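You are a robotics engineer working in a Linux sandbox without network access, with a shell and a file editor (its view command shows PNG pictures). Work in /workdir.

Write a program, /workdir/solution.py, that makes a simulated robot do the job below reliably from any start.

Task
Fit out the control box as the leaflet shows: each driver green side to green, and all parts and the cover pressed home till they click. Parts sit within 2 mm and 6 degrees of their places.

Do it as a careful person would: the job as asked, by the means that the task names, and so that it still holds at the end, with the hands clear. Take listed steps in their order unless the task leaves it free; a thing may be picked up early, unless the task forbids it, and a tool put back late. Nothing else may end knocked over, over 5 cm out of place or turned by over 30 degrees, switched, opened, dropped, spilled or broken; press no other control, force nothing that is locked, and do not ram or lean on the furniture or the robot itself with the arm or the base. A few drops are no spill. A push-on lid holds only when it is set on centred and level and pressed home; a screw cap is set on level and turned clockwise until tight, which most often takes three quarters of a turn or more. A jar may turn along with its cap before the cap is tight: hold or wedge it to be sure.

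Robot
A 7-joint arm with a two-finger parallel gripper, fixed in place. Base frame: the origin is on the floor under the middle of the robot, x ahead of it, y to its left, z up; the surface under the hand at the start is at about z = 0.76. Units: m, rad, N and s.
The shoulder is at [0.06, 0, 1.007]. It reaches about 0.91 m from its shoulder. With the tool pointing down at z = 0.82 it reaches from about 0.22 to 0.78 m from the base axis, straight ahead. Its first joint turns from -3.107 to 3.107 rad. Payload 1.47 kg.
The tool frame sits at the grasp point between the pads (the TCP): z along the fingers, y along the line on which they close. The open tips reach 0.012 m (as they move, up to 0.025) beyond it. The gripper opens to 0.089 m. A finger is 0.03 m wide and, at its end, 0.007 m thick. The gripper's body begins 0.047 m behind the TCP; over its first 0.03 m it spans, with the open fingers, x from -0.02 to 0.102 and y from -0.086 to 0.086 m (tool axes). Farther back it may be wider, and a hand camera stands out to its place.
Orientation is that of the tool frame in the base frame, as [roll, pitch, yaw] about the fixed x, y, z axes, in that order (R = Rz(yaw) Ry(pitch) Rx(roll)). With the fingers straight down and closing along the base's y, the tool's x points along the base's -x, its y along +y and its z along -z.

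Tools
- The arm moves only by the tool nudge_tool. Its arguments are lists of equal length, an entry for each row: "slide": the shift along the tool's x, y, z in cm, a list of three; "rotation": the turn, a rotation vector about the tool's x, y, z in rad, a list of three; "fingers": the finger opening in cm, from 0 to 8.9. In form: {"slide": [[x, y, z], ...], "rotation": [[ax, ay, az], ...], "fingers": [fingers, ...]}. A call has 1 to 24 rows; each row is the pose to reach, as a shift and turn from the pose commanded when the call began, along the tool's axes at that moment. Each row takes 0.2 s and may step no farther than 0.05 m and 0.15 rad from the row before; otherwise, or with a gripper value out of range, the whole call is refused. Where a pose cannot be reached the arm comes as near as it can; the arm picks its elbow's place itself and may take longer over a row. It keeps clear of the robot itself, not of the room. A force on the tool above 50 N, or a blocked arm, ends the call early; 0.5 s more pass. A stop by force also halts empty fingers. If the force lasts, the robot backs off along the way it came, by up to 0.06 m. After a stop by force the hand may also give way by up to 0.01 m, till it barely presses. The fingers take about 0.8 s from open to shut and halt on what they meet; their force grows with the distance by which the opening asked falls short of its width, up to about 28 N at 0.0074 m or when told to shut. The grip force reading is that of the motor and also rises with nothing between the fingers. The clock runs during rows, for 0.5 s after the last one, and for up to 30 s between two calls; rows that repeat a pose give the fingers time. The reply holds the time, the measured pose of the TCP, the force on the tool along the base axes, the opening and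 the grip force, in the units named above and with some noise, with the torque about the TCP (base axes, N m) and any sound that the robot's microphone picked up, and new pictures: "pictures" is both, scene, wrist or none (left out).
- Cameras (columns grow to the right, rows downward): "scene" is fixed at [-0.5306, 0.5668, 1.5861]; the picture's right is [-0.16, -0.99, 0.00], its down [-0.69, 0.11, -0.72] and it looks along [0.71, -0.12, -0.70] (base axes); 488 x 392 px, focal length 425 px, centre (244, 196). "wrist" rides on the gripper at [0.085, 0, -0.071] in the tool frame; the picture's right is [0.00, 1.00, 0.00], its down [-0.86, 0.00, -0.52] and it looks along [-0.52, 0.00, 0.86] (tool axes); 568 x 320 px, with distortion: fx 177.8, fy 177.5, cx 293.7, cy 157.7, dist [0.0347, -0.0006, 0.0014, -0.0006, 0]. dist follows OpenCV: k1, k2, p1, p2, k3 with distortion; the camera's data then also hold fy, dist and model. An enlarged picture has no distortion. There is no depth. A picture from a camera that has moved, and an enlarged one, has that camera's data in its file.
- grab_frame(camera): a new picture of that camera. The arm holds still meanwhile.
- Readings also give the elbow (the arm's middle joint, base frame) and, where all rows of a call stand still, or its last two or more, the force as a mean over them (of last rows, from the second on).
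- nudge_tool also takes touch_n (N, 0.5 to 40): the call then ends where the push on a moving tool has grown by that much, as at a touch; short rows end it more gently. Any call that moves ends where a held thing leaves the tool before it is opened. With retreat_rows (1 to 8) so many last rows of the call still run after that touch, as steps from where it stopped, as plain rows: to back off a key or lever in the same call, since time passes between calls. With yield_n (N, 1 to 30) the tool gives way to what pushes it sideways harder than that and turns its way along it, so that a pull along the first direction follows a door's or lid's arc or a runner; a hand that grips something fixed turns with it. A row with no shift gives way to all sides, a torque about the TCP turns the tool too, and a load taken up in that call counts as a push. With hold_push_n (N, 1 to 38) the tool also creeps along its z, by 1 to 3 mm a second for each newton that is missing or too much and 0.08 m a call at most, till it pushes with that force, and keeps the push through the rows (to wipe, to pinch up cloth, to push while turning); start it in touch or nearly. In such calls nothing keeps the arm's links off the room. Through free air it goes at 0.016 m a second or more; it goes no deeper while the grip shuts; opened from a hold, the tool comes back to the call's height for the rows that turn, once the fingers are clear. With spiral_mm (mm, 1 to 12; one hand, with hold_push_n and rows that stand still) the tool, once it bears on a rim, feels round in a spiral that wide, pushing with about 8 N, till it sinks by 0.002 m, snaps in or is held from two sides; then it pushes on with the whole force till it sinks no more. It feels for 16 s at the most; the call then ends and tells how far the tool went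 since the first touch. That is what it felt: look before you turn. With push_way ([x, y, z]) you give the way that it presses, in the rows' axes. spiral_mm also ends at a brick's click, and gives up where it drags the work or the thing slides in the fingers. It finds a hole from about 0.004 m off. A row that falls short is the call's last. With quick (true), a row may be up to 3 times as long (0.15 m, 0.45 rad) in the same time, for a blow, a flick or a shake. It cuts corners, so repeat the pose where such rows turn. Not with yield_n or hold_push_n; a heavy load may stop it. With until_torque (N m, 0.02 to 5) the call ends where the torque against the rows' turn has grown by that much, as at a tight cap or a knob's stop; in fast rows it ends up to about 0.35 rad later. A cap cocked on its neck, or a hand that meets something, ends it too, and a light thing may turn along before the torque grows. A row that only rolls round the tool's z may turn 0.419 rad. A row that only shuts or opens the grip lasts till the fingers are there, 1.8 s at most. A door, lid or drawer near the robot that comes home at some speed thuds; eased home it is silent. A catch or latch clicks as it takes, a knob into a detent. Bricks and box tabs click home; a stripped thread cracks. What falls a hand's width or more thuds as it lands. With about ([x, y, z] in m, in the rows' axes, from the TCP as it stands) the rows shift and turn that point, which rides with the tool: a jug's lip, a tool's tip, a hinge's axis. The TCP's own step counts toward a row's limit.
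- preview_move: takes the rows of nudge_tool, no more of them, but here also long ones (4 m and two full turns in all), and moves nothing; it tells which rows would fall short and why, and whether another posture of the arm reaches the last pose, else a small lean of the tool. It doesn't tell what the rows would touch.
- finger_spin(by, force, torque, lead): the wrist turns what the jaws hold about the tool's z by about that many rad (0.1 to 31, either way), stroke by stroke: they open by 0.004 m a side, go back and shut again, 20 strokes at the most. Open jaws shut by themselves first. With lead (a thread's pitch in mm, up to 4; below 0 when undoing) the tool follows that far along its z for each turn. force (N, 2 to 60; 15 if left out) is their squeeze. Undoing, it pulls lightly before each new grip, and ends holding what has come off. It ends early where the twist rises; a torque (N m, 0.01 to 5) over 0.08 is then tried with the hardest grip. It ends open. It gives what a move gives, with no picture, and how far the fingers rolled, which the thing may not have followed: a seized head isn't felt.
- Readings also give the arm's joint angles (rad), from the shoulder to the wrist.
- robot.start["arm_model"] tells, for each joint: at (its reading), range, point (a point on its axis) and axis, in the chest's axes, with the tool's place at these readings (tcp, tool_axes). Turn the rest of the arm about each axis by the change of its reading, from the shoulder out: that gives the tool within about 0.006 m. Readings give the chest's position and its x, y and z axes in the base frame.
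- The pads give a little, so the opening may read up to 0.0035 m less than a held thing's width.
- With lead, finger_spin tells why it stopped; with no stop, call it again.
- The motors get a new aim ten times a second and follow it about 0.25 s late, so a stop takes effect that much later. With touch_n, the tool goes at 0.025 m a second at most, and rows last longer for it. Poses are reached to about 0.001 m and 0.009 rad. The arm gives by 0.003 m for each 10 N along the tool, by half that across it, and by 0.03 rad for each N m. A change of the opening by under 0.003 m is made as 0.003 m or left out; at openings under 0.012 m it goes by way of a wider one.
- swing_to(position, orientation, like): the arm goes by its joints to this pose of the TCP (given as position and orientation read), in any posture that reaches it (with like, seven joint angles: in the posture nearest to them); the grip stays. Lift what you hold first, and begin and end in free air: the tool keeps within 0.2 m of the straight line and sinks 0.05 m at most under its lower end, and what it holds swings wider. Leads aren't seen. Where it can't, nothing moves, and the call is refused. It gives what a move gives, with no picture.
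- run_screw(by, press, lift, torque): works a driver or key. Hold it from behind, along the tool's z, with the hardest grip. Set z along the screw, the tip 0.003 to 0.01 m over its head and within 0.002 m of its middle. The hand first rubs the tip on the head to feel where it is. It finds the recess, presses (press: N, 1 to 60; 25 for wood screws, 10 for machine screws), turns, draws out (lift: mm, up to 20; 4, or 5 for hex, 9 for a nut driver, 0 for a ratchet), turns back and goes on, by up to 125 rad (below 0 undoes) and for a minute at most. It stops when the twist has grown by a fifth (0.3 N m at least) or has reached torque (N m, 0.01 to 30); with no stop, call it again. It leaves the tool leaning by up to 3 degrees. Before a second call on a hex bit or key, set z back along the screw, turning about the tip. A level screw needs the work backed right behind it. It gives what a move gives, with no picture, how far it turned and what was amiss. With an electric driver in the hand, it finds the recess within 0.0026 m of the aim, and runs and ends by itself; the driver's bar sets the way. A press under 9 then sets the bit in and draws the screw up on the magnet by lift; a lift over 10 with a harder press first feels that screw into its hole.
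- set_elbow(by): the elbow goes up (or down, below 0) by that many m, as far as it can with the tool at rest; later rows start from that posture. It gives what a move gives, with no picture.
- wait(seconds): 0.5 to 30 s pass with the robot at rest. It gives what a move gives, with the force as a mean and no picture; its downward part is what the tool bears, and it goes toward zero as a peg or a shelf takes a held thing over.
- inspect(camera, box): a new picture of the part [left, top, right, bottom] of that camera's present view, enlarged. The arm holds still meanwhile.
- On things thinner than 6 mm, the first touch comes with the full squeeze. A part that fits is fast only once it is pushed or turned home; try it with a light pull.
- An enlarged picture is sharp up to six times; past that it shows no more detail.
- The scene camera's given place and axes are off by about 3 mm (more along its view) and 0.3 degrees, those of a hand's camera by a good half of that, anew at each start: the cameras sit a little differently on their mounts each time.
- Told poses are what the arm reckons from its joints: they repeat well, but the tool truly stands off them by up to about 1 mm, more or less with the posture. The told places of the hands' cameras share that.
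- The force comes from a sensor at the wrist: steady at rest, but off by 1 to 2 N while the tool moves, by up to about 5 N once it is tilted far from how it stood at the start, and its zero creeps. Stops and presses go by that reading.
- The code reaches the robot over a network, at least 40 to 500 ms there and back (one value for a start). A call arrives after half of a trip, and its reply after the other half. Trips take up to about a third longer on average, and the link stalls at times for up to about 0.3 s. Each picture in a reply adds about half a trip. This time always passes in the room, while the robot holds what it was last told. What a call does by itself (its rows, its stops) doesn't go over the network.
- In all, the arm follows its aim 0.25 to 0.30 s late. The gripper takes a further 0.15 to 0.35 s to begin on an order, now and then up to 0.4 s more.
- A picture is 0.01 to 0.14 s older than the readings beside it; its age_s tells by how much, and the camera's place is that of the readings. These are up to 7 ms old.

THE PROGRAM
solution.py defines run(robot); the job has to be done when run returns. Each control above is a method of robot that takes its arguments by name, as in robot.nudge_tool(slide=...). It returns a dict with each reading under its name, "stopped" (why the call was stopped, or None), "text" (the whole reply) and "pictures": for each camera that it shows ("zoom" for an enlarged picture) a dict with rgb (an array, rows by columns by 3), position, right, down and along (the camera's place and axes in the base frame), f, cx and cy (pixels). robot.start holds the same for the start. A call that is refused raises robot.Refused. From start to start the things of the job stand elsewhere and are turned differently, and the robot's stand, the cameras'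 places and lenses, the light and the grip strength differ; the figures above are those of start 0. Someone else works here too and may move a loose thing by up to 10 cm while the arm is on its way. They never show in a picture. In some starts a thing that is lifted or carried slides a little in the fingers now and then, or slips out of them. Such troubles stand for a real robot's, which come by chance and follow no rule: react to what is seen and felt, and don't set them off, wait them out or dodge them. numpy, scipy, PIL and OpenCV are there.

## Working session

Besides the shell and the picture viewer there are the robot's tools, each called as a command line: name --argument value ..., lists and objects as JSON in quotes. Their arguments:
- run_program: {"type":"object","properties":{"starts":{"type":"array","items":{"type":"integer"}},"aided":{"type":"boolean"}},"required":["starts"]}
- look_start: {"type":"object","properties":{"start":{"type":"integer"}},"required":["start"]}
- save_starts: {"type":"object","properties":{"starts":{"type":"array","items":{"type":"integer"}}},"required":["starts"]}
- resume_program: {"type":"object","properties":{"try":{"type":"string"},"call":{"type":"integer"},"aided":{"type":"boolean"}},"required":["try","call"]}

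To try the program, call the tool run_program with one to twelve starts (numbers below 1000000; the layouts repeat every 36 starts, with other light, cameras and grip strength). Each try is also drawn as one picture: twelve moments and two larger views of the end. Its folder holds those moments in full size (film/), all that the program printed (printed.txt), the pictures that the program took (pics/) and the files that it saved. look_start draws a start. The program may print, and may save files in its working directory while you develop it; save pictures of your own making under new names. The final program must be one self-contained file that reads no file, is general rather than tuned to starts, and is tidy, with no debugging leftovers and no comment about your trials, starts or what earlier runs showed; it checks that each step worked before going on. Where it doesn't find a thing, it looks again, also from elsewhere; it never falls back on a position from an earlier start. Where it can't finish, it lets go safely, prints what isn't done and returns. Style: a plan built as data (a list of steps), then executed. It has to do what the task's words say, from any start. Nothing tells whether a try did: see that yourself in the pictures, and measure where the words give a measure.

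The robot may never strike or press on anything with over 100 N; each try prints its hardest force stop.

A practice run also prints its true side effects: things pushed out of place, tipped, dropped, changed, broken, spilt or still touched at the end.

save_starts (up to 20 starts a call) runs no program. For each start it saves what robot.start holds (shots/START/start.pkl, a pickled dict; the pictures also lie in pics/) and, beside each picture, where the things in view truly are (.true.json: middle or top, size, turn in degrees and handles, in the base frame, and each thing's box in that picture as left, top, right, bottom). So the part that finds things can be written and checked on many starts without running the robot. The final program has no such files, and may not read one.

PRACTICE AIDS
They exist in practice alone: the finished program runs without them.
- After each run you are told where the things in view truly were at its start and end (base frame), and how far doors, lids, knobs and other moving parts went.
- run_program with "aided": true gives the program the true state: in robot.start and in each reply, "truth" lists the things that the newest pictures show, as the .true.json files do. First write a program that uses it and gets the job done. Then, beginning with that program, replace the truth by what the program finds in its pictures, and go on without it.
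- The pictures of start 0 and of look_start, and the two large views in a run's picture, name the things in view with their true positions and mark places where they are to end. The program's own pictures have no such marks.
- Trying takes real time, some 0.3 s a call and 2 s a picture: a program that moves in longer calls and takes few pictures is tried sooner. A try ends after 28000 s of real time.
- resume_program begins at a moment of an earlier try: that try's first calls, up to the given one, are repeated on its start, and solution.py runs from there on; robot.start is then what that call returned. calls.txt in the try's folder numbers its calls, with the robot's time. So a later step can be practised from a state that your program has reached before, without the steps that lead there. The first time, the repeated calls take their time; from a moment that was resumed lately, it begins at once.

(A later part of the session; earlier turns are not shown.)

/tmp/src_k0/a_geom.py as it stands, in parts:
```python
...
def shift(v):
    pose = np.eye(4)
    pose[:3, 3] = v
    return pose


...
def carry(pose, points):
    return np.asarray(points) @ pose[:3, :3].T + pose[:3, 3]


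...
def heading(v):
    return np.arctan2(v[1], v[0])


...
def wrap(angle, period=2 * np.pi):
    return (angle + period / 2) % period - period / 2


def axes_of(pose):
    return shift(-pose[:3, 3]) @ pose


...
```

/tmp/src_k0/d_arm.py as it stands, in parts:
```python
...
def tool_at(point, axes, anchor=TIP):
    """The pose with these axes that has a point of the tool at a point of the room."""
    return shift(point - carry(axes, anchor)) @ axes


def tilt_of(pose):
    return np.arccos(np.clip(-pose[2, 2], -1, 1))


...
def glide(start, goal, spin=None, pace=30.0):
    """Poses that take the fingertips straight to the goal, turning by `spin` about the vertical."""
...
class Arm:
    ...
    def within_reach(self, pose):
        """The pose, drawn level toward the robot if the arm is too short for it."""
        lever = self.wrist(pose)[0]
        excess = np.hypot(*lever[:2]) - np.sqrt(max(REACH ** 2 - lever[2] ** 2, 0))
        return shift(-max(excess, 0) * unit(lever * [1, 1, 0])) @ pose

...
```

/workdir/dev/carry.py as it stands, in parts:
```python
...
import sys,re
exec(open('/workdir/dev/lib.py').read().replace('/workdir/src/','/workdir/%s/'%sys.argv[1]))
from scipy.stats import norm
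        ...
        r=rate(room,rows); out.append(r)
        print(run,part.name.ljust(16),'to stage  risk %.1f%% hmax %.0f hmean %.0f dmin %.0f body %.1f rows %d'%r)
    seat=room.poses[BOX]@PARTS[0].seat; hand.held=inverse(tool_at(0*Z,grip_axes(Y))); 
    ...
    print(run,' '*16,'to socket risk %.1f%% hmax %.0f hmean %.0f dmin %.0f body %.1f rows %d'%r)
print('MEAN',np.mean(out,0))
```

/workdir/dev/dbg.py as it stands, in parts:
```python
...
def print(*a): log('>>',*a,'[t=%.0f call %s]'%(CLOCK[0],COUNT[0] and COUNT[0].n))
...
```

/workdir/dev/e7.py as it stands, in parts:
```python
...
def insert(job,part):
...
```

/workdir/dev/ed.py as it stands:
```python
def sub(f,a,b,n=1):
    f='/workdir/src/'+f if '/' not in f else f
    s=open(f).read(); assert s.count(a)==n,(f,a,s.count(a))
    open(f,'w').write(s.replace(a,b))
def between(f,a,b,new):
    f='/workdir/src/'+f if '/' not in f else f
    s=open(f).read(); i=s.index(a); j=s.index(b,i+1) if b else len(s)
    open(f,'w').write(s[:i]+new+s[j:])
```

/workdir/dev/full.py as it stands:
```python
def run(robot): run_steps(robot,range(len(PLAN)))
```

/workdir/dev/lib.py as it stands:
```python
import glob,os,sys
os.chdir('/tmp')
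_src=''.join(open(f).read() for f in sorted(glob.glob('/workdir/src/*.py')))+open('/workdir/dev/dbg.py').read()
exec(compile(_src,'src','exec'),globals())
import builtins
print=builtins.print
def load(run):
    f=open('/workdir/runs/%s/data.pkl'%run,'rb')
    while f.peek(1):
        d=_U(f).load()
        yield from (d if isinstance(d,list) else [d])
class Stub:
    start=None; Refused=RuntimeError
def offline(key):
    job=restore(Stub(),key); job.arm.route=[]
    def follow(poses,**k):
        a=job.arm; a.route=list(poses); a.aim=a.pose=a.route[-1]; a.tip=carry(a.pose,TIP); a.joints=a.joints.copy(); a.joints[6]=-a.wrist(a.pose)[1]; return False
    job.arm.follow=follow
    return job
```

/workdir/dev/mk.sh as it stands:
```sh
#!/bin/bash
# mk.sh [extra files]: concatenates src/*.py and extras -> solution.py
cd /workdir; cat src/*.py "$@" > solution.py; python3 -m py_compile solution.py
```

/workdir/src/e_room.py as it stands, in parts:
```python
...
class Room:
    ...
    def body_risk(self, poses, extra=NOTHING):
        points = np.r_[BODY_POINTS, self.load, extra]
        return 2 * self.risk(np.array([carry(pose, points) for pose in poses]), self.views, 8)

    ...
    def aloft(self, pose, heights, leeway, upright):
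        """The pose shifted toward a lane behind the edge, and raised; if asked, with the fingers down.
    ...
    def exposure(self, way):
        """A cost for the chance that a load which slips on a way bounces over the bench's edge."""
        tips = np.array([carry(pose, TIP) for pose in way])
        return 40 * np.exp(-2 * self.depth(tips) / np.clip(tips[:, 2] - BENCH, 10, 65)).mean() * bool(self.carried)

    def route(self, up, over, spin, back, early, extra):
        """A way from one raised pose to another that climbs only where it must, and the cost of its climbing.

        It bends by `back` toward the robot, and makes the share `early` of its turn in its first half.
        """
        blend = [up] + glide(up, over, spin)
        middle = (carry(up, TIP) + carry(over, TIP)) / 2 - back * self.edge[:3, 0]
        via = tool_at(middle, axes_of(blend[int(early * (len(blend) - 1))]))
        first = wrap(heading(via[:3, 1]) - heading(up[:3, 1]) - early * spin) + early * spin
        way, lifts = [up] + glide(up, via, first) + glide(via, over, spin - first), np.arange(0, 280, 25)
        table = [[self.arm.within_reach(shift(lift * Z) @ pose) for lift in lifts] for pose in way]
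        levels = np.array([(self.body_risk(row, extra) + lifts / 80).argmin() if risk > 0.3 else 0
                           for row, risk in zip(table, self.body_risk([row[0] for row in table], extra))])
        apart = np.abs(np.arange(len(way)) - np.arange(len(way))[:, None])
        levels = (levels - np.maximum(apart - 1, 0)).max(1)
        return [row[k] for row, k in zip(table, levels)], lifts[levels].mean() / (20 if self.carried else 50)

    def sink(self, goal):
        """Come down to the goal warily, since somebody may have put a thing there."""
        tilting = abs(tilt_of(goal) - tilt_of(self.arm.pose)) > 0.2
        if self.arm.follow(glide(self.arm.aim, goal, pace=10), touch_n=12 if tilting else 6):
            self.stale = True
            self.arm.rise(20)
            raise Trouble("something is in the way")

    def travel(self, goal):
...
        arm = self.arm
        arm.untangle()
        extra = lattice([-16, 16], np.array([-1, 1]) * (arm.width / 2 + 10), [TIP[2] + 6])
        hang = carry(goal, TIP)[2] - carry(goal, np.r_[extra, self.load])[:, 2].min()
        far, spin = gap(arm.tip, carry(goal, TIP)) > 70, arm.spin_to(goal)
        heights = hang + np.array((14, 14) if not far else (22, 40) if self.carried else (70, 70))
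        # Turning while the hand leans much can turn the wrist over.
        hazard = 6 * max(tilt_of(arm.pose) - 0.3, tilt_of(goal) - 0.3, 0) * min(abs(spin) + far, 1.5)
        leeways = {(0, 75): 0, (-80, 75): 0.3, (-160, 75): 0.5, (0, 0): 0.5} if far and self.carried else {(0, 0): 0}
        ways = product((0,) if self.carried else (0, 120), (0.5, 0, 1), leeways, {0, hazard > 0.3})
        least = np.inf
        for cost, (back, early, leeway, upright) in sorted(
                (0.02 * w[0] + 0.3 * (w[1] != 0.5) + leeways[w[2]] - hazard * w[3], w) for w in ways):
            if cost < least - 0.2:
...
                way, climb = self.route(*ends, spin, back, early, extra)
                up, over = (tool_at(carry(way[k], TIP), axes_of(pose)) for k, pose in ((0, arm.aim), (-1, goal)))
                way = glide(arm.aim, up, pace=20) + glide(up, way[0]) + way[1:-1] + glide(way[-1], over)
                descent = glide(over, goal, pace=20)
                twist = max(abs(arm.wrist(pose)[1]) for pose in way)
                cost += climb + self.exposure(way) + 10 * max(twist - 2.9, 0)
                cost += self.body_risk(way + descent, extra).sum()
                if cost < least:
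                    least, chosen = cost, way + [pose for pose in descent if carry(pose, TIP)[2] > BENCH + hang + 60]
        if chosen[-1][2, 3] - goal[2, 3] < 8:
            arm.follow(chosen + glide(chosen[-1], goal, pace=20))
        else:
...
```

```bash
cd /workdir; sed -i 's/^        print(run,part.name.ljust(16)/        if os.environ.get("V") and r[4]>5: print(np.c_[[carry(p,TIP) for p in rows],room.depth(np.array([carry(p,TIP) for p in rows])),room.body_risk(rows),[tilt_of(p) for p in rows],[heading(p[:3,0]) for p in rows]].round(1))\n&/' dev/carry.py; V=1 python3 dev/carry.py src 045_start57 | grep -B36 relay;  V=1 python3 dev/carry.py old/src_ctx10 045_start57 | grep -B36 relay
```

```text
045_start57 X driver         to stage  risk 0.5% hmax 78 hmean 53 dmin 74 body 0.0 rows 43
045_start57 extruder driver  to stage  risk 0.5% hmax 78 hmean 47 dmin 60 body 0.0 rows 40
045_start57 10 A fuse        to stage  risk 0.5% hmax 78 hmean 52 dmin 80 body 0.0 rows 30
[[ 692.2  150.5  792.8  248.2    4.7    0.    -0.8]
 [ 692.2  150.5  810.4  248.2    2.7    0.    -0.8]
 [ 692.2  150.5  828.1  248.2    2.     0.    -0.8]
 [ 692.2  150.5  845.7  248.2    1.6    0.    -0.8]
 [ 692.2  150.5  863.4  248.2    2.     0.    -0.8]
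 [ 692.2  150.5  881.   248.2    0.     0.    -0.8]
 [ 692.2  150.5  881.   248.2    0.     0.    -0.8]
 [ 684.9  124.9  880.3  240.9    3.2    0.    -0.8]
 [ 677.7   99.3  854.5  233.7    4.6    0.    -0.9]
 [ 670.4   73.8  828.8  226.4    0.     0.    -1. ]
 [ 663.2   48.2  803.   219.2    0.     0.    -1. ]
 [ 655.9   22.6  802.3  211.9    0.     0.    -1.1]
 [ 648.7   -3.   826.5  204.7    0.     0.    -1.2]
 [ 641.4  -28.6  825.8  197.4    0.     0.    -1.3]
 [ 634.1  -54.2  825.   190.1    0.     0.    -1.3]
 [ 626.9  -79.8  824.3  182.9    0.     0.    -1.4]
 [ 619.6 -105.4  823.5  175.6    0.     0.    -1.5]
 [ 612.4 -131.   797.8  168.4    0.     0.    -1.5]
 [ 605.1 -156.6  797.   161.1    0.     0.    -1.6]
 [ 597.9 -182.2  821.3  153.9    0.     0.    -1.7]
 [ 590.6 -207.8  820.5  146.6    0.     0.    -1.7]
 [ 583.4 -233.3  844.8  139.4    0.     0.    -1.8]
 [ 576.1 -258.9  844.   132.1    0.     0.    -1.9]
 [ 568.9 -284.5  843.3  124.9    0.     0.    -2. ]
 [ 561.6 -310.1  842.5  117.6    0.     0.    -2. ]
 [ 554.4 -335.7  841.8  110.4    0.     0.    -2.1]
 [ 547.1 -361.3  841.   103.1    0.     0.    -2.2]
 [ 539.9 -386.9  840.3   95.9    0.     0.    -2.3]
 [ 532.6 -412.5  814.5   88.6    0.     0.    -2.3]
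 [ 525.4 -438.1  788.8   81.4    0.     0.    -2.4]
 [ 518.1 -463.7  788.    74.1    0.     0.    -2.5]
 [ 518.1 -463.7  782.7   74.1    0.     0.    -2.5]
 [ 518.1 -463.7  777.4   74.1    0.     0.    -2.5]]
045_start57 bed relay        to stage  risk 0.5% hmax 121 hmean 67 dmin 74 body 20.9 rows 33
[[ 674.6  150.5  779.5  230.6    7.6    0.    -0.8]
 [ 657.   150.5  784.   213.     1.1    0.    -0.8]
 [ 639.4  150.5  788.4  195.4    2.6    0.    -0.8]
 [ 621.8  150.5  792.8  177.8    0.     0.    -0.8]
 [ 604.2  150.5  797.2  160.2    0.     0.    -0.8]
 [ 586.6  150.5  801.6  142.6    0.     0.    -0.8]
 [ 569.   150.5  806.   125.     0.     0.    -0.8]
 [ 569.   150.5  806.   125.     0.     0.    -0.8]
 [ 569.   122.6  806.   125.     0.     0.    -0.9]
 [ 569.    94.7  806.   125.     0.     0.    -0.9]
 [ 569.    66.8  806.   125.     0.     0.    -1. ]
 [ 569.    38.9  806.   125.     0.     0.    -1.1]
 [ 569.    10.9  806.   125.     0.     0.    -1.2]
 [ 569.   -17.   806.   125.     0.     0.    -1.2]
 [ 569.   -44.9  806.   125.     0.     0.    -1.3]
 [ 569.   -72.8  806.   125.     0.     0.    -1.4]
 [ 569.  -100.7  806.   125.     0.     0.    -1.5]
 [ 569.  -128.7  806.   125.     0.     0.    -1.6]
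 [ 569.  -156.6  806.   125.     0.     0.    -1.6]
 [ 569.  -184.5  831.   125.     0.     0.    -1.7]
 [ 569.  -212.4  831.   125.     0.     0.    -1.8]
 [ 569.  -240.3  831.   125.     0.     0.    -1.9]
 [ 569.  -268.2  831.   125.     0.     0.    -1.9]
 [ 569.  -296.2  831.   125.     0.     0.    -2. ]
 [ 569.  -324.1  831.   125.     0.     0.    -2.1]
 [ 569.  -352.   831.   125.     0.     0.    -2.2]
 [ 569.  -379.9  831.   125.     0.     0.    -2.3]
 [ 569.  -407.8  831.   125.     0.     0.    -2.3]
 [ 569.  -435.8  831.   125.     0.     0.    -2.4]
 [ 569.  -463.7  806.   125.     0.     0.    -2.5]
 [ 560.5 -463.7  801.2  116.5    0.     0.    -2.5]
 [ 552.  -463.7  796.5  108.     0.     0.    -2.5]
 [ 543.6 -463.7  791.7   99.6    0.     0.    -2.5]
 [ 535.1 -463.7  787.    91.1    0.     0.    -2.5]
 [ 526.6 -463.7  782.2   82.6    0.     0.    -2.5]
 [ 518.1 -463.7  777.4   74.1    0.     0.    -2.5]]
045_start57 bed relay        to stage  risk 0.3% hmax 71 hmean 48 dmin 74 body 11.3 rows 36
```

```bash
cd /workdir; python3 - <<'EOF'
import sys; sys.path.insert(0,'/workdir/dev')
from ed import *
between('e_room.py','    def route(','        table = [[','''    def route(self, stops, spin, back, early, extra):
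        """A way through four raised poses that climbs only where it must, and the cost of its climbing.

        Its middle leg bends by `back` toward the robot, and makes the share `early` of its turn in its first half.
        """
        up, enter, leave, over = stops
        blend = [enter] + glide(enter, leave, spin)
        middle = (carry(enter, TIP) + carry(leave, TIP)) / 2 - back * self.edge[:3, 0]
        via = tool_at(middle, axes_of(blend[int(early * (len(blend) - 1))]))
        first = wrap(heading(via[:3, 1]) - heading(up[:3, 1]) - early * spin) + early * spin
        way = ([up] + glide(up, enter, pace=20)[:-1] + glide(enter, via, first)
               + glide(via, leave, spin - first)[:-1] + glide(leave, over, pace=15))
        lifts = np.arange(0, 280, 25)
''')
sub('e_room.py','''                ends = [self.aloft(pose, heights, leeway, upright) for pose in (arm.aim, goal)]
                way, climb = self.route(*ends, spin, back, early, extra)
''','''                stops = (arm.aim, (0, 0)), (arm.aim, leeway), (goal, leeway), (goal, (0, 0))
                stops = [self.aloft(pose, heights, lane, upright) for pose, lane in stops]
                way, climb = self.route(stops, spin, back, early, extra)
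''')
sub('e_room.py','return 40 * np.exp(-2','return 60 * np.exp(-2')
EOF
R="050_start108 050_start110 050_start112 050_start117 050_start127 050_start23 045_start56 045_start57 045_start58 045_start60 043_start24 043_start25"
python3 dev/carry.py src $R > /tmp/c_new.txt 2>&1;  paste <(cut -c10-95 /tmp/c_old.txt) <(cut -c40- /tmp/c_new.txt) | sed 's/  */ /g; s/hmax //g; s/hmean //g; s/risk //g; s/ driver//; s/to s/s/; s/dmin //g; s/rows //g'; tail -n1 /tmp/c_old.txt;  tail -n1 /tmp/c_new.txt
```

```text
108 X stage 7.6% 71 47 49 body 0.0 30	 2.9% 53 30 49 body 0.0 35
108 X stage 0.2% 71 54 84 body 0.0 20	 0.2% 87 60 84 body 0.0 18
108 X stage 10.5% 71 50 33 body 0.0 30	 6.5% 78 40 33 body 0.0 31
108 X stage 0.6% 81 67 72 body 12.9 58	 0.6% 93 62 72 body 12.9 57
108 socket 0.2% 82 66 110 body 0.0 21	 0.2% 95 65 96 body 0.0 27
110 X stage 0.6% 71 48 52 body 4.8 38	 2.7% 78 49 37 body 0.0 37
110 X stage 0.3% 75 52 83 body 3.8 38	 0.1% 91 58 83 body 10.3 34
110 extruder stage 0.7% 81 59 84 body 0.0 37	 0.4% 88 56 84 body 0.0 34
110 10 A fuse stage 0.4% 71 49 72 body 0.0 33	 0.5% 78 49 72 body 0.0 31
110 20 A fuse NOROOM [621. -15. 790.] [-0.11 -0.55 -0.83] 7.0	. 790.] [-0.11 -0.55 -0.83] 7.0
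110 socket 0.5% 88 65 110 body 0.0 21	 0.4% 83 58 96 body 0.0 21
112 X stage 0.6% 75 56 72 body 0.0 37	 0.6% 82 52 72 body 0.0 42
112 X stage 0.1% 77 56 86 body 0.0 30	 0.2% 90 59 86 body 0.0 29
112 X stage 1.1% 76 57 61 body 0.0 32	 0.6% 84 54 61 body 0.0 29
112 10 A fuse stage 8.3% 46 44 51 body 0.0 30	 1.4% 28 27 51 body 0.5 33
112 bed relay stage 0.8% 71 54 63 body 1.2 26	 0.4% 83 56 63 body 1.2 26
112 socket 1.0% 82 68 91 body 0.0 20	 0.8% 79 60 84 body 0.0 20
117 X stage 8.9% 71 49 41 body 0.0 26	 2.5% 78 53 41 body 0.0 39
117 X stage 0.6% 81 63 81 body 5.0 56	 0.3% 104 70 81 body 7.7 51
117 extruder stage 6.0% 71 51 59 body 0.0 38	 0.8% 78 53 59 body 0.0 48
117 20 A fuse stage 0.1% 71 48 80 body 4.0 31	 0.1% 84 58 80 body 11.9 28
117 socket 0.1% 82 66 108 body 0.0 21	 0.1% 96 66 96 body 0.0 21
127 X stage 0.1% 73 53 71 body 0.0 25	 0.1% 88 56 71 body 0.0 24
127 X stage 0.6% 71 49 60 body 0.0 28	 2.7% 28 27 48 body 0.0 20
127 X NOROOM [793. 157. 769.] [ 0.23 0.64 -0.73] 10.5	 769.] [ 0.23 0.64 -0.73] 10.5
127 bed relay stage 10.7% 47 45 51 body 0.0 28	 2.1% 79 56 51 body 0.0 34
127 socket 0.4% 84 66 81 body 0.0 23	 0.2% 96 64 72 body 0.0 23
23 X stage 6.7% 71 46 34 body 0.0 54	2.5% 53 30 34 body 0.0 52
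23 X stage 5.7% 71 46 53 body 0.0 22	2.5% 53 31 53 body 0.0 19
23 X stage 0.1% 98 60 72 body 5.4 45	0.1% 98 59 72 body 5.6 44
23 X stage 0.1% 46 38 84 body 0.0 15	0.0% 29 27 84 body 0.0 12
23 extruder stage 0.1% 73 51 73 body 0.0 32	0.1% 89 49 73 body 0.0 30
23 extruder stage 0.1% 48 44 77 body 0.0 21	0.0% 48 37 77 body 0.0 20
23 socket 0.1% 86 64 110 body 0.0 25	0.0% 81 56 96 body 0.0 25
56 X stage 0.2% 71 50 84 body 0.0 32	0.3% 80 51 84 body 0.0 30
56 X stage 0.3% 77 55 95 body 0.0 31	0.0% 75 50 95 body 0.0 22
56 extruder stage 10.2% 71 50 36 body 0.0 32	1.2% 78 47 36 body 0.0 35
56 10 A fuse stage 8.7% 71 51 45 body 0.0 26	1.5% 78 52 45 body 0.0 29
56 bed relay stage 0.7% 77 53 69 body 7.8 45	0.3% 127 70 69 body 12.3 47
56 socket 0.2% 83 64 106 body 0.0 25	0.1% 96 60 96 body 0.0 25
57 X stage 0.1% 71 51 91 body 0.0 26	0.2% 86 53 91 body 0.0 25
57 X stage 0.3% 76 56 88 body 0.0 32	0.3% 83 48 88 body 0.0 30
57 X stage 0.5% 71 53 74 body 0.0 36	0.6% 78 52 57 body 0.0 42
57 extruder stage 0.5% 71 49 56 body 0.0 42	1.2% 78 48 41 body 0.0 50
57 10 A fuse stage 0.4% 71 49 80 body 0.0 31	0.7% 78 53 65 body 0.0 28
57 bed relay stage 0.3% 71 48 74 body 11.3 36	0.5% 121 67 74 body 20.9 33
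57 socket 0.1% 82 65 110 body 0.0 23	0.1% 96 65 96 body 0.0 23
58 X stage 0.1% 71 57 84 body 0.0 30	0.1% 85 60 84 body 0.0 28
58 extruder stage 0.4% 71 50 63 body 0.0 40	0.9% 78 50 48 body 0.0 46
58 10 A fuse stage 0.6% 196 92 77 body 36.2 38	0.2% 243 111 77 body 35.4 45
58 10 A fuse stage 0.4% 74 57 73 body 0.0 48	0.1% 90 61 73 body 0.0 50
58 10 A fuse stage 0.1% 103 65 82 body 9.2 37	0.1% 153 73 82 body 12.7 46
58 10 A fuse stage 0.1% 71 51 80 body 0.0 21	0.1% 90 53 80 body 0.0 19
58 20 A fuse stage 18.8% 196 88 19 body 2.0 37	17.2% 178 79 19 body 4.0 35
58 socket 0.4% 84 66 110 body 0.0 21	0.3% 96 65 96 body 0.0 21
60 X stage 0.4% 71 52 83 body 0.3 45	0.4% 78 47 69 body 0.0 55
60 X stage 0.2% 46 43 84 body 0.0 37	0.0% 28 28 84 body 0.0 34
60 X stage 0.0% 71 54 95 body 0.0 41	0.0% 87 53 95 body 0.0 39
60 X stage 10.8% 46 44 16 body 0.0 44	5.7% 153 50 16 body 1.6 51
60 extruder stage 0.1% 71 51 80 body 0.0 25	0.1% 89 50 80 body 0.0 24
60 10 A fuse stage 0.2% 79 62 88 body 0.1 41	0.2% 93 58 88 body 0.2 40
60 20 A fuse stage 16.8% 196 82 21 body 0.0 42	4.4% 78 48 21 body 2.0 40
60 socket 0.2% 85 64 110 body 0.0 23	0.1% 82 58 96 body 0.0 23
24 X stage 0.0% 97 62 80 body 0.0 42	0.0% 94 61 80 body 0.0 40
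24 X stage 0.1% 73 55 84 body 0.0 24	0.0% 95 55 84 body 0.0 22
24 X stage 0.5% 71 54 86 body 0.0 45	0.5% 78 50 73 body 0.0 43
24 X stage 9.9% 46 44 17 body 0.0 44	5.6% 53 30 17 body 0.3 42
24 10 A fuse stage 0.2% 77 56 88 body 0.4 38	0.1% 92 53 88 body 0.4 37
24 20 A fuse stage 17.3% 171 84 25 body 0.6 35	4.1% 78 51 25 body 0.8 40
24 bed relay stage 0.2% 72 57 74 body 2.0 35	0.1% 84 43 74 body 2.0 41
24 socket 0.2% 85 64 110 body 0.0 23	0.1% 82 58 96 body 0.0 23
25 X stage 0.1% 71 57 80 body 0.0 30	0.0% 86 55 80 body 0.0 29
25 X stage 2.9% 71 52 84 body 0.0 24	0.9% 78 57 84 body 0.0 26
25 X stage 0.3% 76 57 88 body 0.0 30	0.3% 85 56 88 body 0.0 27
25 extruder stage 0.7% 71 53 54 body 0.0 37	1.9% 78 57 39 body 0.0 34
25 socket 0.5% 88 68 110 body 8.0 20	0.0% 219 107 96 body 30.1 24
42 79.72 56.3 73.84 1.56 32.5 ]	93]
MEAN [ 2.42 79.72 56.3  73.84  1.56 32.5 ]
MEAN [ 1.13 87.99 54.35 69.98  2.34 32.93]
```

```bash
cd /workdir; python3 - <<'EOF'
import sys; sys.path.insert(0,'/workdir/dev')
from ed import *
between('e_room.py','    def route(','    def sink(','''    def route(self, up, over, spin, back, early, extra):
        """A way from one raised pose to another that climbs only where it must, and the cost of its climbing.

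        It bends by `back` toward the robot, and makes the share `early` of its turn in its first half.
        """
        def raised(pose, lift):
            return self.arm.within_reach(shift(lift * Z) @ pose)

        blend = [up] + glide(up, over, spin)
        middle = (carry(up, TIP) + carry(over, TIP)) / 2 - back * self.edge[:3, 0]
        via = tool_at(middle, axes_of(blend[int(early * (len(blend) - 1))]))
        first = wrap(heading(via[:3, 1]) - heading(up[:3, 1]) - early * spin) + early * spin
        way, lifts = [up] + glide(up, via, first) + glide(via, over, spin - first), np.arange(0, 280, 25)
        levels = np.zeros(len(way), int)
        for k in np.flatnonzero(self.body_risk([raised(pose, 0) for pose in way], extra) > 0.3):
            levels[k] = (self.body_risk([raised(way[k], lift) for lift in lifts], extra) + lifts / 80).argmin()
        apart = np.abs(np.arange(len(way)) - np.arange(len(way))[:, None])
        lifts = lifts[(levels - np.maximum(apart - 1, 0)).max(1)]
        return list(map(raised, way, lifts)), lifts.mean() / (20 if self.carried else 50)

''')
between('e_room.py','        heights = hang + np.array(','                up, over = (tool_at','''        # Turning while the hand leans much can turn the wrist over.
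        hazard = 6 * max(tilt_of(arm.pose) - 0.3, tilt_of(goal) - 0.3, 0) * min(abs(spin) + far, 1.5)
        leeways, clearances = {(0, 0): 0}, [(70, 70) if far else (14, 14)]
        if far and self.carried:
            leeways, clearances = {(0, 75): 0, (-80, 75): 0.3, (-160, 75): 0.5, (0, 0): 0.5}, [(22, 40), (40, 40)]
        ways = product((0,) if self.carried else (0, 120), (0.5, 0, 1), leeways, {0, hazard > 0.3}, clearances)
        least = np.inf
        for cost, (back, early, leeway, upright, clearance) in sorted(
                (0.02 * w[0] + 0.3 * (w[1] != 0.5) + leeways[w[2]] - hazard * w[3] + w[4][0] / 25, w) for w in ways):
            if cost < least - 0.2:
                ends = [self.aloft(pose, hang + np.array(clearance), leeway, upright) for pose in (arm.aim, goal)]
                way, climb = self.route(*ends, spin, back, early, extra)
''')
sub('/workdir/dev/carry.py',"print('MEAN',np.mean(out,0))","print('MEAN',np.mean(out,0),'cpu',time.process_time())")
EOF
R="050_start108 050_start110 050_start112 050_start117 050_start127 050_start23 045_start56 045_start57 045_start58 045_start60 043_start24 043_start25"
(python3 dev/carry.py old/src_ctx10 $R > /tmp/c_old.txt 2>&1 &  python3 dev/carry.py src $R > /tmp/c_new.txt 2>&1; wait);  paste <(cut -c10-95 /tmp/c_old.txt) <(cut -c40- /tmp/c_new.txt) | sed 's/  */ /g; s/hmax //g; s/hmean //g; s/risk //g; s/ driver//; s/to s/s/; s/dmin //g; s/rows //g' | grep -v "0\.[0-9]%.*body 0.0.*0\.[0-9]%.*body 0.0"; tail -n1 /tmp/c_old.txt;  tail -n1 /tmp/c_new.txt
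```

```text
108 X stage 7.6% 71 47 49 body 0.0 30	 2.9% 53 30 49 body 0.0 35
108 X stage 10.5% 71 50 33 body 0.0 30	 6.5% 78 40 33 body 0.0 31
108 X stage 0.6% 81 67 72 body 12.9 58	 0.5% 93 61 72 body 12.9 58
110 X stage 0.6% 71 48 52 body 4.8 38	 0.6% 78 46 56 body 4.0 36
110 X stage 0.3% 75 52 83 body 3.8 38	 0.3% 75 52 83 body 3.8 38
110 20 A fuse NOROOM [621. -15. 790.] [-0.11 -0.55 -0.83] 7.0	. 790.] [-0.11 -0.55 -0.83] 7.0
112 X stage 1.1% 76 57 61 body 0.0 32	 1.1% 76 57 61 body 0.0 32
112 10 A fuse stage 8.3% 46 44 51 body 0.0 30	 1.4% 28 27 51 body 0.5 33
112 bed relay stage 0.8% 71 54 63 body 1.2 26	 0.8% 71 54 63 body 1.2 26
112 socket 1.0% 82 68 91 body 0.0 20	 0.9% 79 62 92 body 0.0 20
117 X stage 8.9% 71 49 41 body 0.0 26	 0.5% 71 48 56 body 2.0 31
117 X stage 0.6% 81 63 81 body 5.0 56	 0.6% 81 63 81 body 5.0 56
117 extruder stage 6.0% 71 51 59 body 0.0 38	 0.5% 78 52 75 body 0.0 50
117 20 A fuse stage 0.1% 71 48 80 body 4.0 31	 0.1% 71 48 80 body 4.0 31
127 X stage 0.6% 71 49 60 body 0.0 28	 2.7% 28 27 48 body 0.0 20
127 X NOROOM [793. 157. 769.] [ 0.23 0.64 -0.73] 10.5	 769.] [ 0.23 0.64 -0.73] 10.5
127 bed relay stage 10.7% 47 45 51 body 0.0 28	 6.2% 54 35 51 body 0.0 27
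23 X stage 6.7% 71 46 34 body 0.0 54	2.5% 53 30 34 body 0.0 52
23 X stage 5.7% 71 46 53 body 0.0 22	2.5% 53 31 53 body 0.0 19
23 X stage 0.1% 98 60 72 body 5.4 45	0.0% 98 58 72 body 5.6 45
56 10 A fuse stage 8.7% 71 51 45 body 0.0 26	8.0% 78 50 45 body 0.0 25
56 bed relay stage 0.7% 77 53 69 body 7.8 45	0.7% 77 53 69 body 7.8 45
57 bed relay stage 0.3% 71 48 74 body 11.3 36	0.3% 71 48 74 body 11.3 36
58 10 A fuse stage 0.6% 196 92 77 body 36.2 38	0.5% 196 94 77 body 36.2 37
58 10 A fuse stage 0.1% 103 65 82 body 9.2 37	0.0% 102 60 82 body 7.5 38
58 20 A fuse stage 18.8% 196 88 19 body 2.0 37	4.8% 246 99 25 body 13.2 46
60 X stage 0.4% 71 52 83 body 0.3 45	0.5% 78 48 83 body 0.1 56
60 X stage 10.8% 46 44 16 body 0.0 44	1.1% 78 36 31 body 4.6 49
60 10 A fuse stage 0.2% 79 62 88 body 0.1 41	0.1% 93 58 88 body 0.2 40
60 20 A fuse stage 16.8% 196 82 21 body 0.0 42	1.6% 78 45 36 body 4.0 41
24 X stage 9.9% 46 44 17 body 0.0 44	5.6% 53 30 17 body 0.3 42
24 10 A fuse stage 0.2% 77 56 88 body 0.4 38	0.1% 92 53 88 body 0.4 37
24 20 A fuse stage 17.3% 171 84 25 body 0.6 35	1.4% 78 48 40 body 6.0 35
24 bed relay stage 0.2% 72 57 74 body 2.0 35	0.1% 84 43 74 body 2.0 42
25 X stage 2.9% 71 52 84 body 0.0 24	0.4% 71 51 84 body 2.0 28
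25 socket 0.5% 88 68 110 body 8.0 20	0.5% 83 61 110 body 8.0 20
42 79.72 56.3 73.84 1.56 32.5 ] cpu 81.311182194	36] cpu 125.336998087
MEAN [ 2.42 79.72 56.3  73.84  1.56 32.5 ] cpu 81.311182194
MEAN [ 0.87 80.96 51.72 75.15  1.93 33.36] cpu 125.336998087
```

```bash
cd /workdir; sed -i 's/return 60 \* np.exp(-2/return 50 * np.exp(-2/' src/e_room.py; bash dev/mk.sh dev/dbg.py dev/full.py; awk 'length>120' src/*.py; sed -n '/def aloft/,/def stand_over/p' src/e_room.py
```

```text
    def aloft(self, pose, heights, leeway, upright):
        """The pose shifted toward a lane behind the edge, and raised; if asked, with the fingers down.

        The first of two heights holds up to the lane, the second farther back.
        """
        tip = carry(pose, TIP)
        tip += np.clip(125 - self.depth(tip), *leeway) * self.edge[:3, 0]
        tip[2] = max(tip[2], BENCH + np.interp(self.depth(tip), (130, 200), heights))
        return tool_at(tip, turn(upright * turn_onto(pose[:3, 2], -Z)) @ axes_of(pose))

    def exposure(self, way):
        """A cost for the chance that a load which slips on a way bounces over the bench's edge."""
        tips = np.array([carry(pose, TIP) for pose in way])
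        return 50 * np.exp(-2 * self.depth(tips) / np.clip(tips[:, 2] - BENCH, 10, 65)).mean() * bool(self.carried)

    def route(self, up, over, spin, back, early, extra):
        """A way from one raised pose to another that climbs only where it must, and the cost of its climbing.

        It bends by `back` toward the robot, and makes the share `early` of its turn in its first half.
        """
        def raised(pose, lift):
            return self.arm.within_reach(shift(lift * Z) @ pose)

        blend = [up] + glide(up, over, spin)
        middle = (carry(up, TIP) + carry(over, TIP)) / 2 - back * self.edge[:3, 0]
        via = tool_at(middle, axes_of(blend[int(early * (len(blend) - 1))]))
        first = wrap(heading(via[:3, 1]) - heading(up[:3, 1]) - early * spin) + early * spin
        way, lifts = [up] + glide(up, via, first) + glide(via, over, spin - first), np.arange(0, 280, 25)
        levels = np.zeros(len(way), int)
        for k in np.flatnonzero(self.body_risk([raised(pose, 0) for pose in way], extra) > 0.3):
            levels[k] = (self.body_risk([raised(way[k], lift) for lift in lifts], extra) + lifts / 80).argmin()
        apart = np.abs(np.arange(len(way)) - np.arange(len(way))[:, None])
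        lifts = lifts[(levels - np.maximum(apart - 1, 0)).max(1)]
        return list(map(raised, way, lifts)), lifts.mean() / (20 if self.carried else 50)

    def sink(self, goal):
        """Come down to the goal warily, since somebody may have put a thing there."""
        tilting = abs(tilt_of(goal) - tilt_of(self.arm.pose)) > 0.2
        if self.arm.follow(glide(self.arm.aim, goal, pace=10), touch_n=12 if tilting else 6):
            self.stale = True
            self.arm.rise(20)
            raise Trouble("something is in the way")

    def travel(self, goal):
        """Go to the goal by the lowest way that is clear; a load is kept low and off the edge, in case it slips."""
        arm = self.arm
        arm.untangle()
        extra = lattice([-16, 16], np.array([-1, 1]) * (arm.width / 2 + 10), [TIP[2] + 6])
        hang = carry(goal, TIP)[2] - carry(goal, np.r_[extra, self.load])[:, 2].min()
        far, spin = gap(arm.tip, carry(goal, TIP)) > 70, arm.spin_to(goal)
        # Turning while the hand leans much can turn the wrist over.
        hazard = 6 * max(tilt_of(arm.pose) - 0.3, tilt_of(goal) - 0.3, 0) * min(abs(spin) + far, 1.5)
        leeways, clearances = {(0, 0): 0}, [(70, 70) if far else (14, 14)]
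        if far and self.carried:
            leeways, clearances = {(0, 75): 0, (-80, 75): 0.3, (-160, 75): 0.5, (0, 0): 0.5}, [(22, 40), (40, 40)]
        ways = product((0,) if self.carried else (0, 120), (0.5, 0, 1), leeways, {0, hazard > 0.3}, clearances)
        least = np.inf
        for cost, (back, early, leeway, upright, clearance) in sorted(
                (0.02 * w[0] + 0.3 * (w[1] != 0.5) + leeways[w[2]] - hazard * w[3] + w[4][0] / 25, w) for w in ways):
            if cost < least - 0.2:
                ends = [self.aloft(pose, hang + np.array(clearance), leeway, upright) for pose in (arm.aim, goal)]
                way, climb = self.route(*ends, spin, back, early, extra)
                up, over = (tool_at(carry(way[k], TIP), axes_of(pose)) for k, pose in ((0, arm.aim), (-1, goal)))
                way = glide(arm.aim, up, pace=20) + glide(up, way[0]) + way[1:-1] + glide(way[-1], over)
                descent = glide(over, goal, pace=20)
                twist = max(abs(arm.wrist(pose)[1]) for pose in way)
                cost += climb + self.exposure(way) + 10 * max(twist - 2.9, 0)
                cost += self.body_risk(way + descent, extra).sum()
                if cost < least:
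                    least, chosen = cost, way + [pose for pose in descent if carry(pose, TIP)[2] > BENCH + hang + 60]
        if chosen[-1][2, 3] - goal[2, 3] < 8:
            arm.follow(chosen + glide(chosen[-1], goal, pace=20))
        else:
            arm.follow(chosen)
            self.sink(goal)

    def stand_over(self, point, offsets, yaw=None, spins=np.arange(-4, 5) / 2, tilt=0.0, unlike=None):
```

run_program --starts '[108,150,157,162,166,168]' --aided true

```text
start 108: the program ran to its end; ended at 1834 s after 803 calls; force stops 1, the hardest at 50 N; side effects: none; picture: runs/052_start108/film.png
truly, at the start (base frame, m): control box middle [0.481, 0.289, 0.774], turned -41.0 degrees; motor driver middle [0.391, 0.234, 0.767], turned 50.0 degrees; motor driver middle [0.159, 0.446, 0.767], turned 176.0 degrees; motor driver middle [0.563, 0.233, 0.767], turned 171.0 degrees; extruder driver middle [0.354, 0.297, 0.767], turned 59.0 degrees; ten-amp fuse middle [0.47, 0.438, 0.762], turned 22.0 degrees; twenty-amp fuse middle [0.338, 0.575, 0.762], turned -23.0 degrees; bed relay middle [0.362, 0.533, 0.768], turned 76.0 degrees; fan cover middle [0.644, 0.138, 0.789], turned 122.0 degrees; antistatic holder middle [0.319, 0.447, 0.766], turned -45.0 degrees
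truly, at the end (base frame, m): control box middle [0.482, 0.289, 0.774], turned -40.0 degrees; motor driver middle [0.464, 0.338, 0.792], turned -40.0 degrees; motor driver middle [0.509, 0.299, 0.792], turned -40.0 degrees; motor driver middle [0.486, 0.318, 0.792], turned -40.0 degrees; extruder driver middle [0.532, 0.279, 0.792], turned -40.0 degrees; ten-amp fuse middle [0.434, 0.302, 0.79], turned -41.0 degrees; bed relay middle [0.48, 0.263, 0.797], turned 140.0 degrees; fan cover middle [0.482, 0.289, 0.806], turned 140.0 degrees; flux brush middle [0.548, 0.393, 0.769], turned -45.0 degrees; test cradle clamp middle [0.631, 0.43, 0.847], turned to 105.0 degrees (shut 0.0, open 105.0); lithium cell middle [0.515, 0.472, 0.769], turned -40.0 degrees; test cradle middle [0.682, 0.386, 0.776], turned -45.0 degrees; antistatic holder middle [0.319, 0.447, 0.766], turned -45.0 degrees; lithium cell middle [0.566, 0.509, 0.769], turned -40.0 degrees; black test lead middle [0.679, 0.469, 0.775]; sensor board middle [0.742, 0.229, 0.764], turned -39.0 degrees
truly, parts that move: test cradle clamp turns from 0 (shut) to 105 (open) degrees: 105 at the start, 105 to 105 on the way, 105 at the end; bench power supply volts dial turns from 0 (shut) to 270 (open) degrees: 0 at the start, 0 to 0 on the way, 0 at the end; soldering station power switch turns from -12 (shut) to 12 (open) degrees: -12 at the start, -12 to -12 on the way, -12 at the end; soldering station heat dial turns from 0 (shut) to 180 (open) degrees: 0 at the start, 0 to 0 on the way, 0 at the end; bench power supply power switch turns from -12 (shut) to 12 (open) degrees: -12 at the start, -12 to -12 on the way, -12 at the end

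start 150: the program ran to its end; ended at 1517 s after 757 calls; force stops 1, the hardest at 50 N; side effects: none; picture: runs/052_start150/film.png
truly, at the start (base frame, m): control box middle [0.512, 0.115, 0.774], turned -16.0 degrees; motor driver middle [0.528, 0.36, 0.772], turned 165.0 degrees; motor driver middle [0.456, 0.243, 0.767], turned -71.0 degrees; motor driver middle [0.643, 0.179, 0.767], turned -8.0 degrees; extruder driver middle [0.431, 0.319, 0.767], turned 112.0 degrees; ten-amp fuse middle [0.599, 0.029, 0.762], turned 56.0 degrees; twenty-amp fuse middle [0.514, 0.01, 0.762], turned -169.0 degrees; bed relay middle [0.638, 0.275, 0.768], turned -115.0 degrees; fan cover middle [0.492, -0.154, 0.789], turned 80.0 degrees; antistatic holder middle [0.542, 0.29, 0.766], turned -90.0 degrees
truly, at the end (base frame, m): control box middle [0.512, 0.115, 0.774], turned -16.0 degrees; motor driver middle [0.534, 0.135, 0.792], turned -16.0 degrees; motor driver middle [0.505, 0.143, 0.792], turned -16.0 degrees; motor driver middle [0.476, 0.152, 0.792], turned -16.0 degrees; extruder driver middle [0.562, 0.126, 0.792], turned -16.0 degrees; ten-amp fuse middle [0.463, 0.107, 0.79], turned -17.0 degrees; fan cover middle [0.512, 0.115, 0.806], turned 164.0 degrees; flux brush middle [0.665, 0.09, 0.769], turned -90.0 degrees; antistatic holder middle [0.542, 0.29, 0.766], turned -90.0 degrees; lithium cell middle [0.698, 0.169, 0.769], turned -85.0 degrees; test cradle clamp middle [0.75, 0.057, 0.847], turned to 105.0 degrees (shut 0.0, open 105.0); lithium cell middle [0.761, 0.159, 0.769], turned -85.0 degrees; driver board middle [0.705, 0.29, 0.764], turned -82.0 degrees; test cradle middle [0.755, -0.01, 0.776],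 turned -90.0 degrees; black banana plug middle [0.793, 0.01, 0.793], turned -90.0 degrees; black test lead middle [0.812, 0.051, 0.775]
truly, parts that move: test cradle clamp turns from 0 (shut) to 105 (open) degrees: 105 at the start, 105 to 105 on the way, 105 at the end; heat gun trigger slides from 0 (shut) to 8 (open) mm: -0 at the start, -0 to -0 on the way, -0 at the end

start 157: the program ran to its end; ended at 1340 s after 712 calls; force stops 0; side effects: none; picture: runs/052_start157/film.png
truly, at the start (base frame, m): control box middle [0.607, -0.06, 0.774], turned -90.0 degrees; motor driver middle [0.767, -0.045, 0.767], turned 63.0 degrees; motor driver middle [0.52, 0.033, 0.767], turned 40.0 degrees; motor driver middle [0.519, 0.111, 0.767], turned 17.0 degrees; extruder driver middle [0.493, 0.218, 0.767], turned 78.0 degrees; ten-amp fuse middle [0.703, 0.144, 0.762], turned 38.0 degrees; twenty-amp fuse middle [0.586, -0.194, 0.762], turned 175.0 degrees; bed relay middle [0.494, -0.04, 0.768], turned 123.0 degrees; fan cover middle [0.558, -0.325, 0.789], turned -21.0 degrees
truly, at the end (base frame, m): control box middle [0.607, -0.06, 0.774], turned -90.0 degrees; motor driver middle [0.632, -0.075, 0.792], turned -90.0 degrees; motor driver middle [0.632, -0.015, 0.792], turned -90.0 degrees; motor driver middle [0.632, -0.045, 0.792], turned -90.0 degrees; extruder driver middle [0.632, -0.105, 0.792], turned -90.0 degrees; ten-amp fuse middle [0.586, -0.015, 0.79], turned -91.0 degrees; bed relay middle [0.586, -0.077, 0.797], turned 90.0 degrees; fan cover middle [0.607, -0.06, 0.806], turned 90.0 degrees; flux brush middle [0.715, -0.06, 0.769], turned -90.0 degrees; test cradle clamp middle [0.803, -0.092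, 0.847], turned to 105.0 degrees (shut 0.0, open 105.0); lithium cell middle [0.748, 0.019, 0.769], turned -85.0 degrees; antistatic holder middle [0.592, 0.14, 0.766], turned -90.0 degrees; lithium cell middle [0.811, 0.009, 0.769], turned -85.0 degrees; test cradle middle [0.806, -0.16, 0.776], turned -91.0 degrees; driver board middle [0.755, 0.14, 0.764], turned -82.0 degrees; black test lead middle [0.862, -0.099, 0.775]
truly, parts that move: test cradle clamp turns from 0 (shut) to 105 (open) degrees: 105 at the start, 105 to 105 on the way, 105 at the end; soldering station power switch turns from -12 (shut) to 12 (open) degrees: -12 at the start, -12 to -12 on the way, -12 at the end; heat gun trigger slides from 0 (shut) to 8 (open) mm: -0 at the start, -0 to -0 on the way, -0 at the end; bench power supply volts dial turns from 0 (shut) to 270 (open) degrees: 0 at the start, 0 to 0 on the way, 0 at the end; bench power supply power switch turns from -12 (shut) to 12 (open) degrees: -12 at the start, -12 to -12 on the way, -12 at the end; soldering station heat dial turns from 0 (shut) to 180 (open) degrees: 0 at the start, 0 to 0 on the way, 0 at the end

start 162: the program ran to its end; ended at 1264 s after 686 calls; force stops 1, the hardest at 50 N; side effects: none; picture: runs/052_start162/film.png
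truly, at the start (base frame, m): control box middle [0.581, 0.031, 0.774], turned -85.0 degrees; motor driver middle [0.655, 0.271, 0.768], turned 120.0 degrees; motor driver middle [0.45, 0.251, 0.767], turned 10.0 degrees; motor driver middle [0.529, 0.336, 0.768], turned 69.0 degrees; extruder driver middle [0.443, 0.326, 0.767], turned 78.0 degrees; ten-amp fuse middle [0.499, 0.023, 0.762], turned -58.0 degrees; twenty-amp fuse middle [0.424, 0.008, 0.762], turned -180.0 degrees; bed relay middle [0.629, 0.216, 0.768], turned 59.0 degrees; fan cover middle [0.535, -0.232, 0.789], turned 109.0 degrees; tweezers middle [0.67, -0.335, 0.763], turned -2.0 degrees; sensor board middle [0.685, -0.21, 0.764], turned -85.0 degrees; spliced lead middle [0.71, -0.4, 0.764], turned -80.0 degrees; blinker board middle [0.75, -0.23, 0.764], turned -102.0 degrees
truly, at the end (base frame, m): control box middle [0.581, 0.031, 0.774], turned -85.0 degrees; motor driver middle [0.608, 0.019, 0.792], turned -85.0 degrees; motor driver middle [0.605, 0.048, 0.792], turned -85.0 degrees; motor driver middle [0.602, 0.078, 0.792], turned -85.0 degrees; extruder driver middle [0.61, -0.011, 0.792], turned -85.0 degrees; ten-amp fuse middle [0.556, 0.074, 0.79], turned -85.0 degrees; bed relay middle [0.562, 0.013, 0.797], turned 96.0 degrees; fan cover middle [0.581, 0.031, 0.806], turned 95.0 degrees; flux brush middle [0.665, 0.04, 0.769], turned -90.0 degrees; lithium cell middle [0.698, 0.119, 0.769], turned -85.0 degrees; test cradle middle [0.755, -0.06, 0.776], turned -90.0 degrees; lithium cell middle [0.761, 0.109, 0.769], turned -85.0 degrees; antistatic holder middle [0.542, 0.24, 0.766], turned -90.0 degrees; driver board middle [0.705, 0.24, 0.764], turned -82.0 degrees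; sensor board middle [0.685, -0.21, 0.764], turned -85.0 degrees; plywood tag middle [0.795, 0.23, 0.762], turned -96.0 degrees
truly, parts that move: test cradle clamp turns from 0 (shut) to 105 (open) degrees: 105 at the start, 105 to 105 on the way, 105 at the end; bench power supply volts dial turns from 0 (shut) to 270 (open) degrees: 0 at the start, 0 to 0 on the way, 0 at the end; soldering station power switch turns from -12 (shut) to 12 (open) degrees: -12 at the start, -12 to -12 on the way, -12 at the end; soldering station heat dial turns from 0 (shut) to 180 (open) degrees: 0 at the start, 0 to 0 on the way, 0 at the end

start 166: the program ran to its end; ended at 1525 s after 731 calls; force stops 0; side effects: none; picture: runs/052_start166/film.png
truly, at the start (base frame, m): control box middle [0.619, -0.05, 0.774], turned 87.0 degrees; motor driver middle [0.63, 0.142, 0.772], turned -1.0 degrees; motor driver middle [0.715, 0.137, 0.767], turned -77.0 degrees; motor driver middle [0.685, 0.075, 0.767], turned -146.0 degrees; extruder driver middle [0.495, 0.031, 0.767], turned 32.0 degrees; ten-amp fuse middle [0.702, 0.196, 0.762], turned 30.0 degrees; twenty-amp fuse middle [0.463, 0.212, 0.762], turned 91.0 degrees; bed relay middle [0.606, 0.185, 0.773], turned 15.0 degrees; fan cover middle [0.596, -0.329, 0.789], turned 96.0 degrees; antistatic holder middle [0.592, 0.14, 0.766], turned -90.0 degrees
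truly, at the end (base frame, m): control box middle [0.62, -0.05, 0.774], turned 87.0 degrees; motor driver middle [0.594, -0.064, 0.792], turned 87.0 degrees; motor driver middle [0.592, -0.094, 0.792], turned 87.0 degrees; motor driver middle [0.595, -0.034, 0.792], turned 87.0 degrees; extruder driver middle [0.597, -0.004, 0.792], turned 87.0 degrees; ten-amp fuse middle [0.638, -0.096, 0.79], turned 87.0 degrees; twenty-amp fuse middle [0.64, -0.068, 0.79], turned 86.0 degrees; bed relay middle [0.641, -0.035, 0.797], turned -93.0 degrees; fan cover middle [0.62, -0.05, 0.806], turned 87.0 degrees; flux brush middle [0.715, -0.06, 0.769], turned -90.0 degrees; test cradle clamp middle [0.8, -0.093, 0.847], turned to 105.0 degrees (shut 0.0, open 105.0); lithium cell middle [0.748, 0.019, 0.769], turned -85.0 degrees; antistatic holder middle [0.592, 0.14, 0.766], turned -90.0 degrees; lithium cell middle [0.811, 0.009, 0.769], turned -85.0 degrees; test cradle middle [0.805, -0.16, 0.776], turned -90.0 degrees; driver board middle [0.755, 0.14, 0.764], turned -82.0 degrees
truly, parts that move: test cradle clamp turns from 0 (shut) to 105 (open) degrees: 105 at the start, 105 to 105 on the way, 105 at the end; soldering station power switch turns from -12 (shut) to 12 (open) degrees: -12 at the start, -12 to -12 on the way, -12 at the end; heat gun trigger slides from 0 (shut) to 8 (open) mm: -0 at the start, -0 to -0 on the way, -0 at the end

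start 168: the program ran to its end; ended at 1376 s after 734 calls; force stops 0; side effects: none; picture: runs/052_start168/film.png
truly, at the start (base frame, m): control box middle [0.622, 0.071, 0.774], turned -172.0 degrees; motor driver middle [0.513, -0.065, 0.767], turned 53.0 degrees; motor driver middle [0.567, 0.258, 0.767], turned 82.0 degrees; motor driver middle [0.754, 0.15, 0.767], turned -6.0 degrees; extruder driver middle [0.684, -0.022, 0.767], turned 177.0 degrees; ten-amp fuse middle [0.685, 0.24, 0.767], turned 64.0 degrees; twenty-amp fuse middle [0.514, 0.165, 0.762], turned 149.0 degrees; bed relay middle [0.646, -0.031, 0.768], turned -170.0 degrees; fan cover middle [0.672, -0.19, 0.789], turned -75.0 degrees; antistatic holder middle [0.642, 0.24, 0.766], turned -90.0 degrees; control box leaflet middle [0.644, 0.596, 0.893], turned -87.0 degrees
truly, at the end (base frame, m): control box middle [0.622, 0.071, 0.774], turned -172.0 degrees; motor driver middle [0.611, 0.044, 0.792], turned -172.0 degrees; motor driver middle [0.67, 0.052, 0.792], turned -172.0 degrees; motor driver middle [0.64, 0.048, 0.792], turned -172.0 degrees; extruder driver middle [0.581, 0.04, 0.792], turned -172.0 degrees; ten-amp fuse middle [0.664, 0.098, 0.79], turned 8.0 degrees; twenty-amp fuse middle [0.636, 0.094, 0.79], turned -173.0 degrees; bed relay middle [0.603, 0.09, 0.797], turned 8.0 degrees; fan cover middle [0.622, 0.071, 0.806], turned 8.0 degrees; flux brush middle [0.765, 0.04, 0.769], turned -90.0 degrees; antistatic holder middle [0.642, 0.24, 0.766], turned -90.0 degrees; lithium cell middle [0.798, 0.119, 0.769], turned -85.0 degrees; lithium cell middle [0.861, 0.109, 0.769], turned -85.0 degrees; driver board middle [0.805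, 0.24, 0.764], turned -82.0 degrees; test cradle middle [0.855, -0.06, 0.776], turned -90.0 degrees; bench power supply volts dial middle [0.944, -0.038, 0.822], turned to 0.0 degrees (shut 0.0, open 270.0)
truly, parts that move: test cradle clamp turns from 0 (shut) to 105 (open) degrees: 105 at the start, 105 to 105 on the way, 105 at the end; bench power supply volts dial turns from 0 (shut) to 270 (open) degrees: 0 at the start, 0 to 0 on the way, 0 at the end; reflow hot plate start button slides from 0 (shut) to 3 (open) mm: -0 at the start, -0 to -0 on the way, -0 at the end
```

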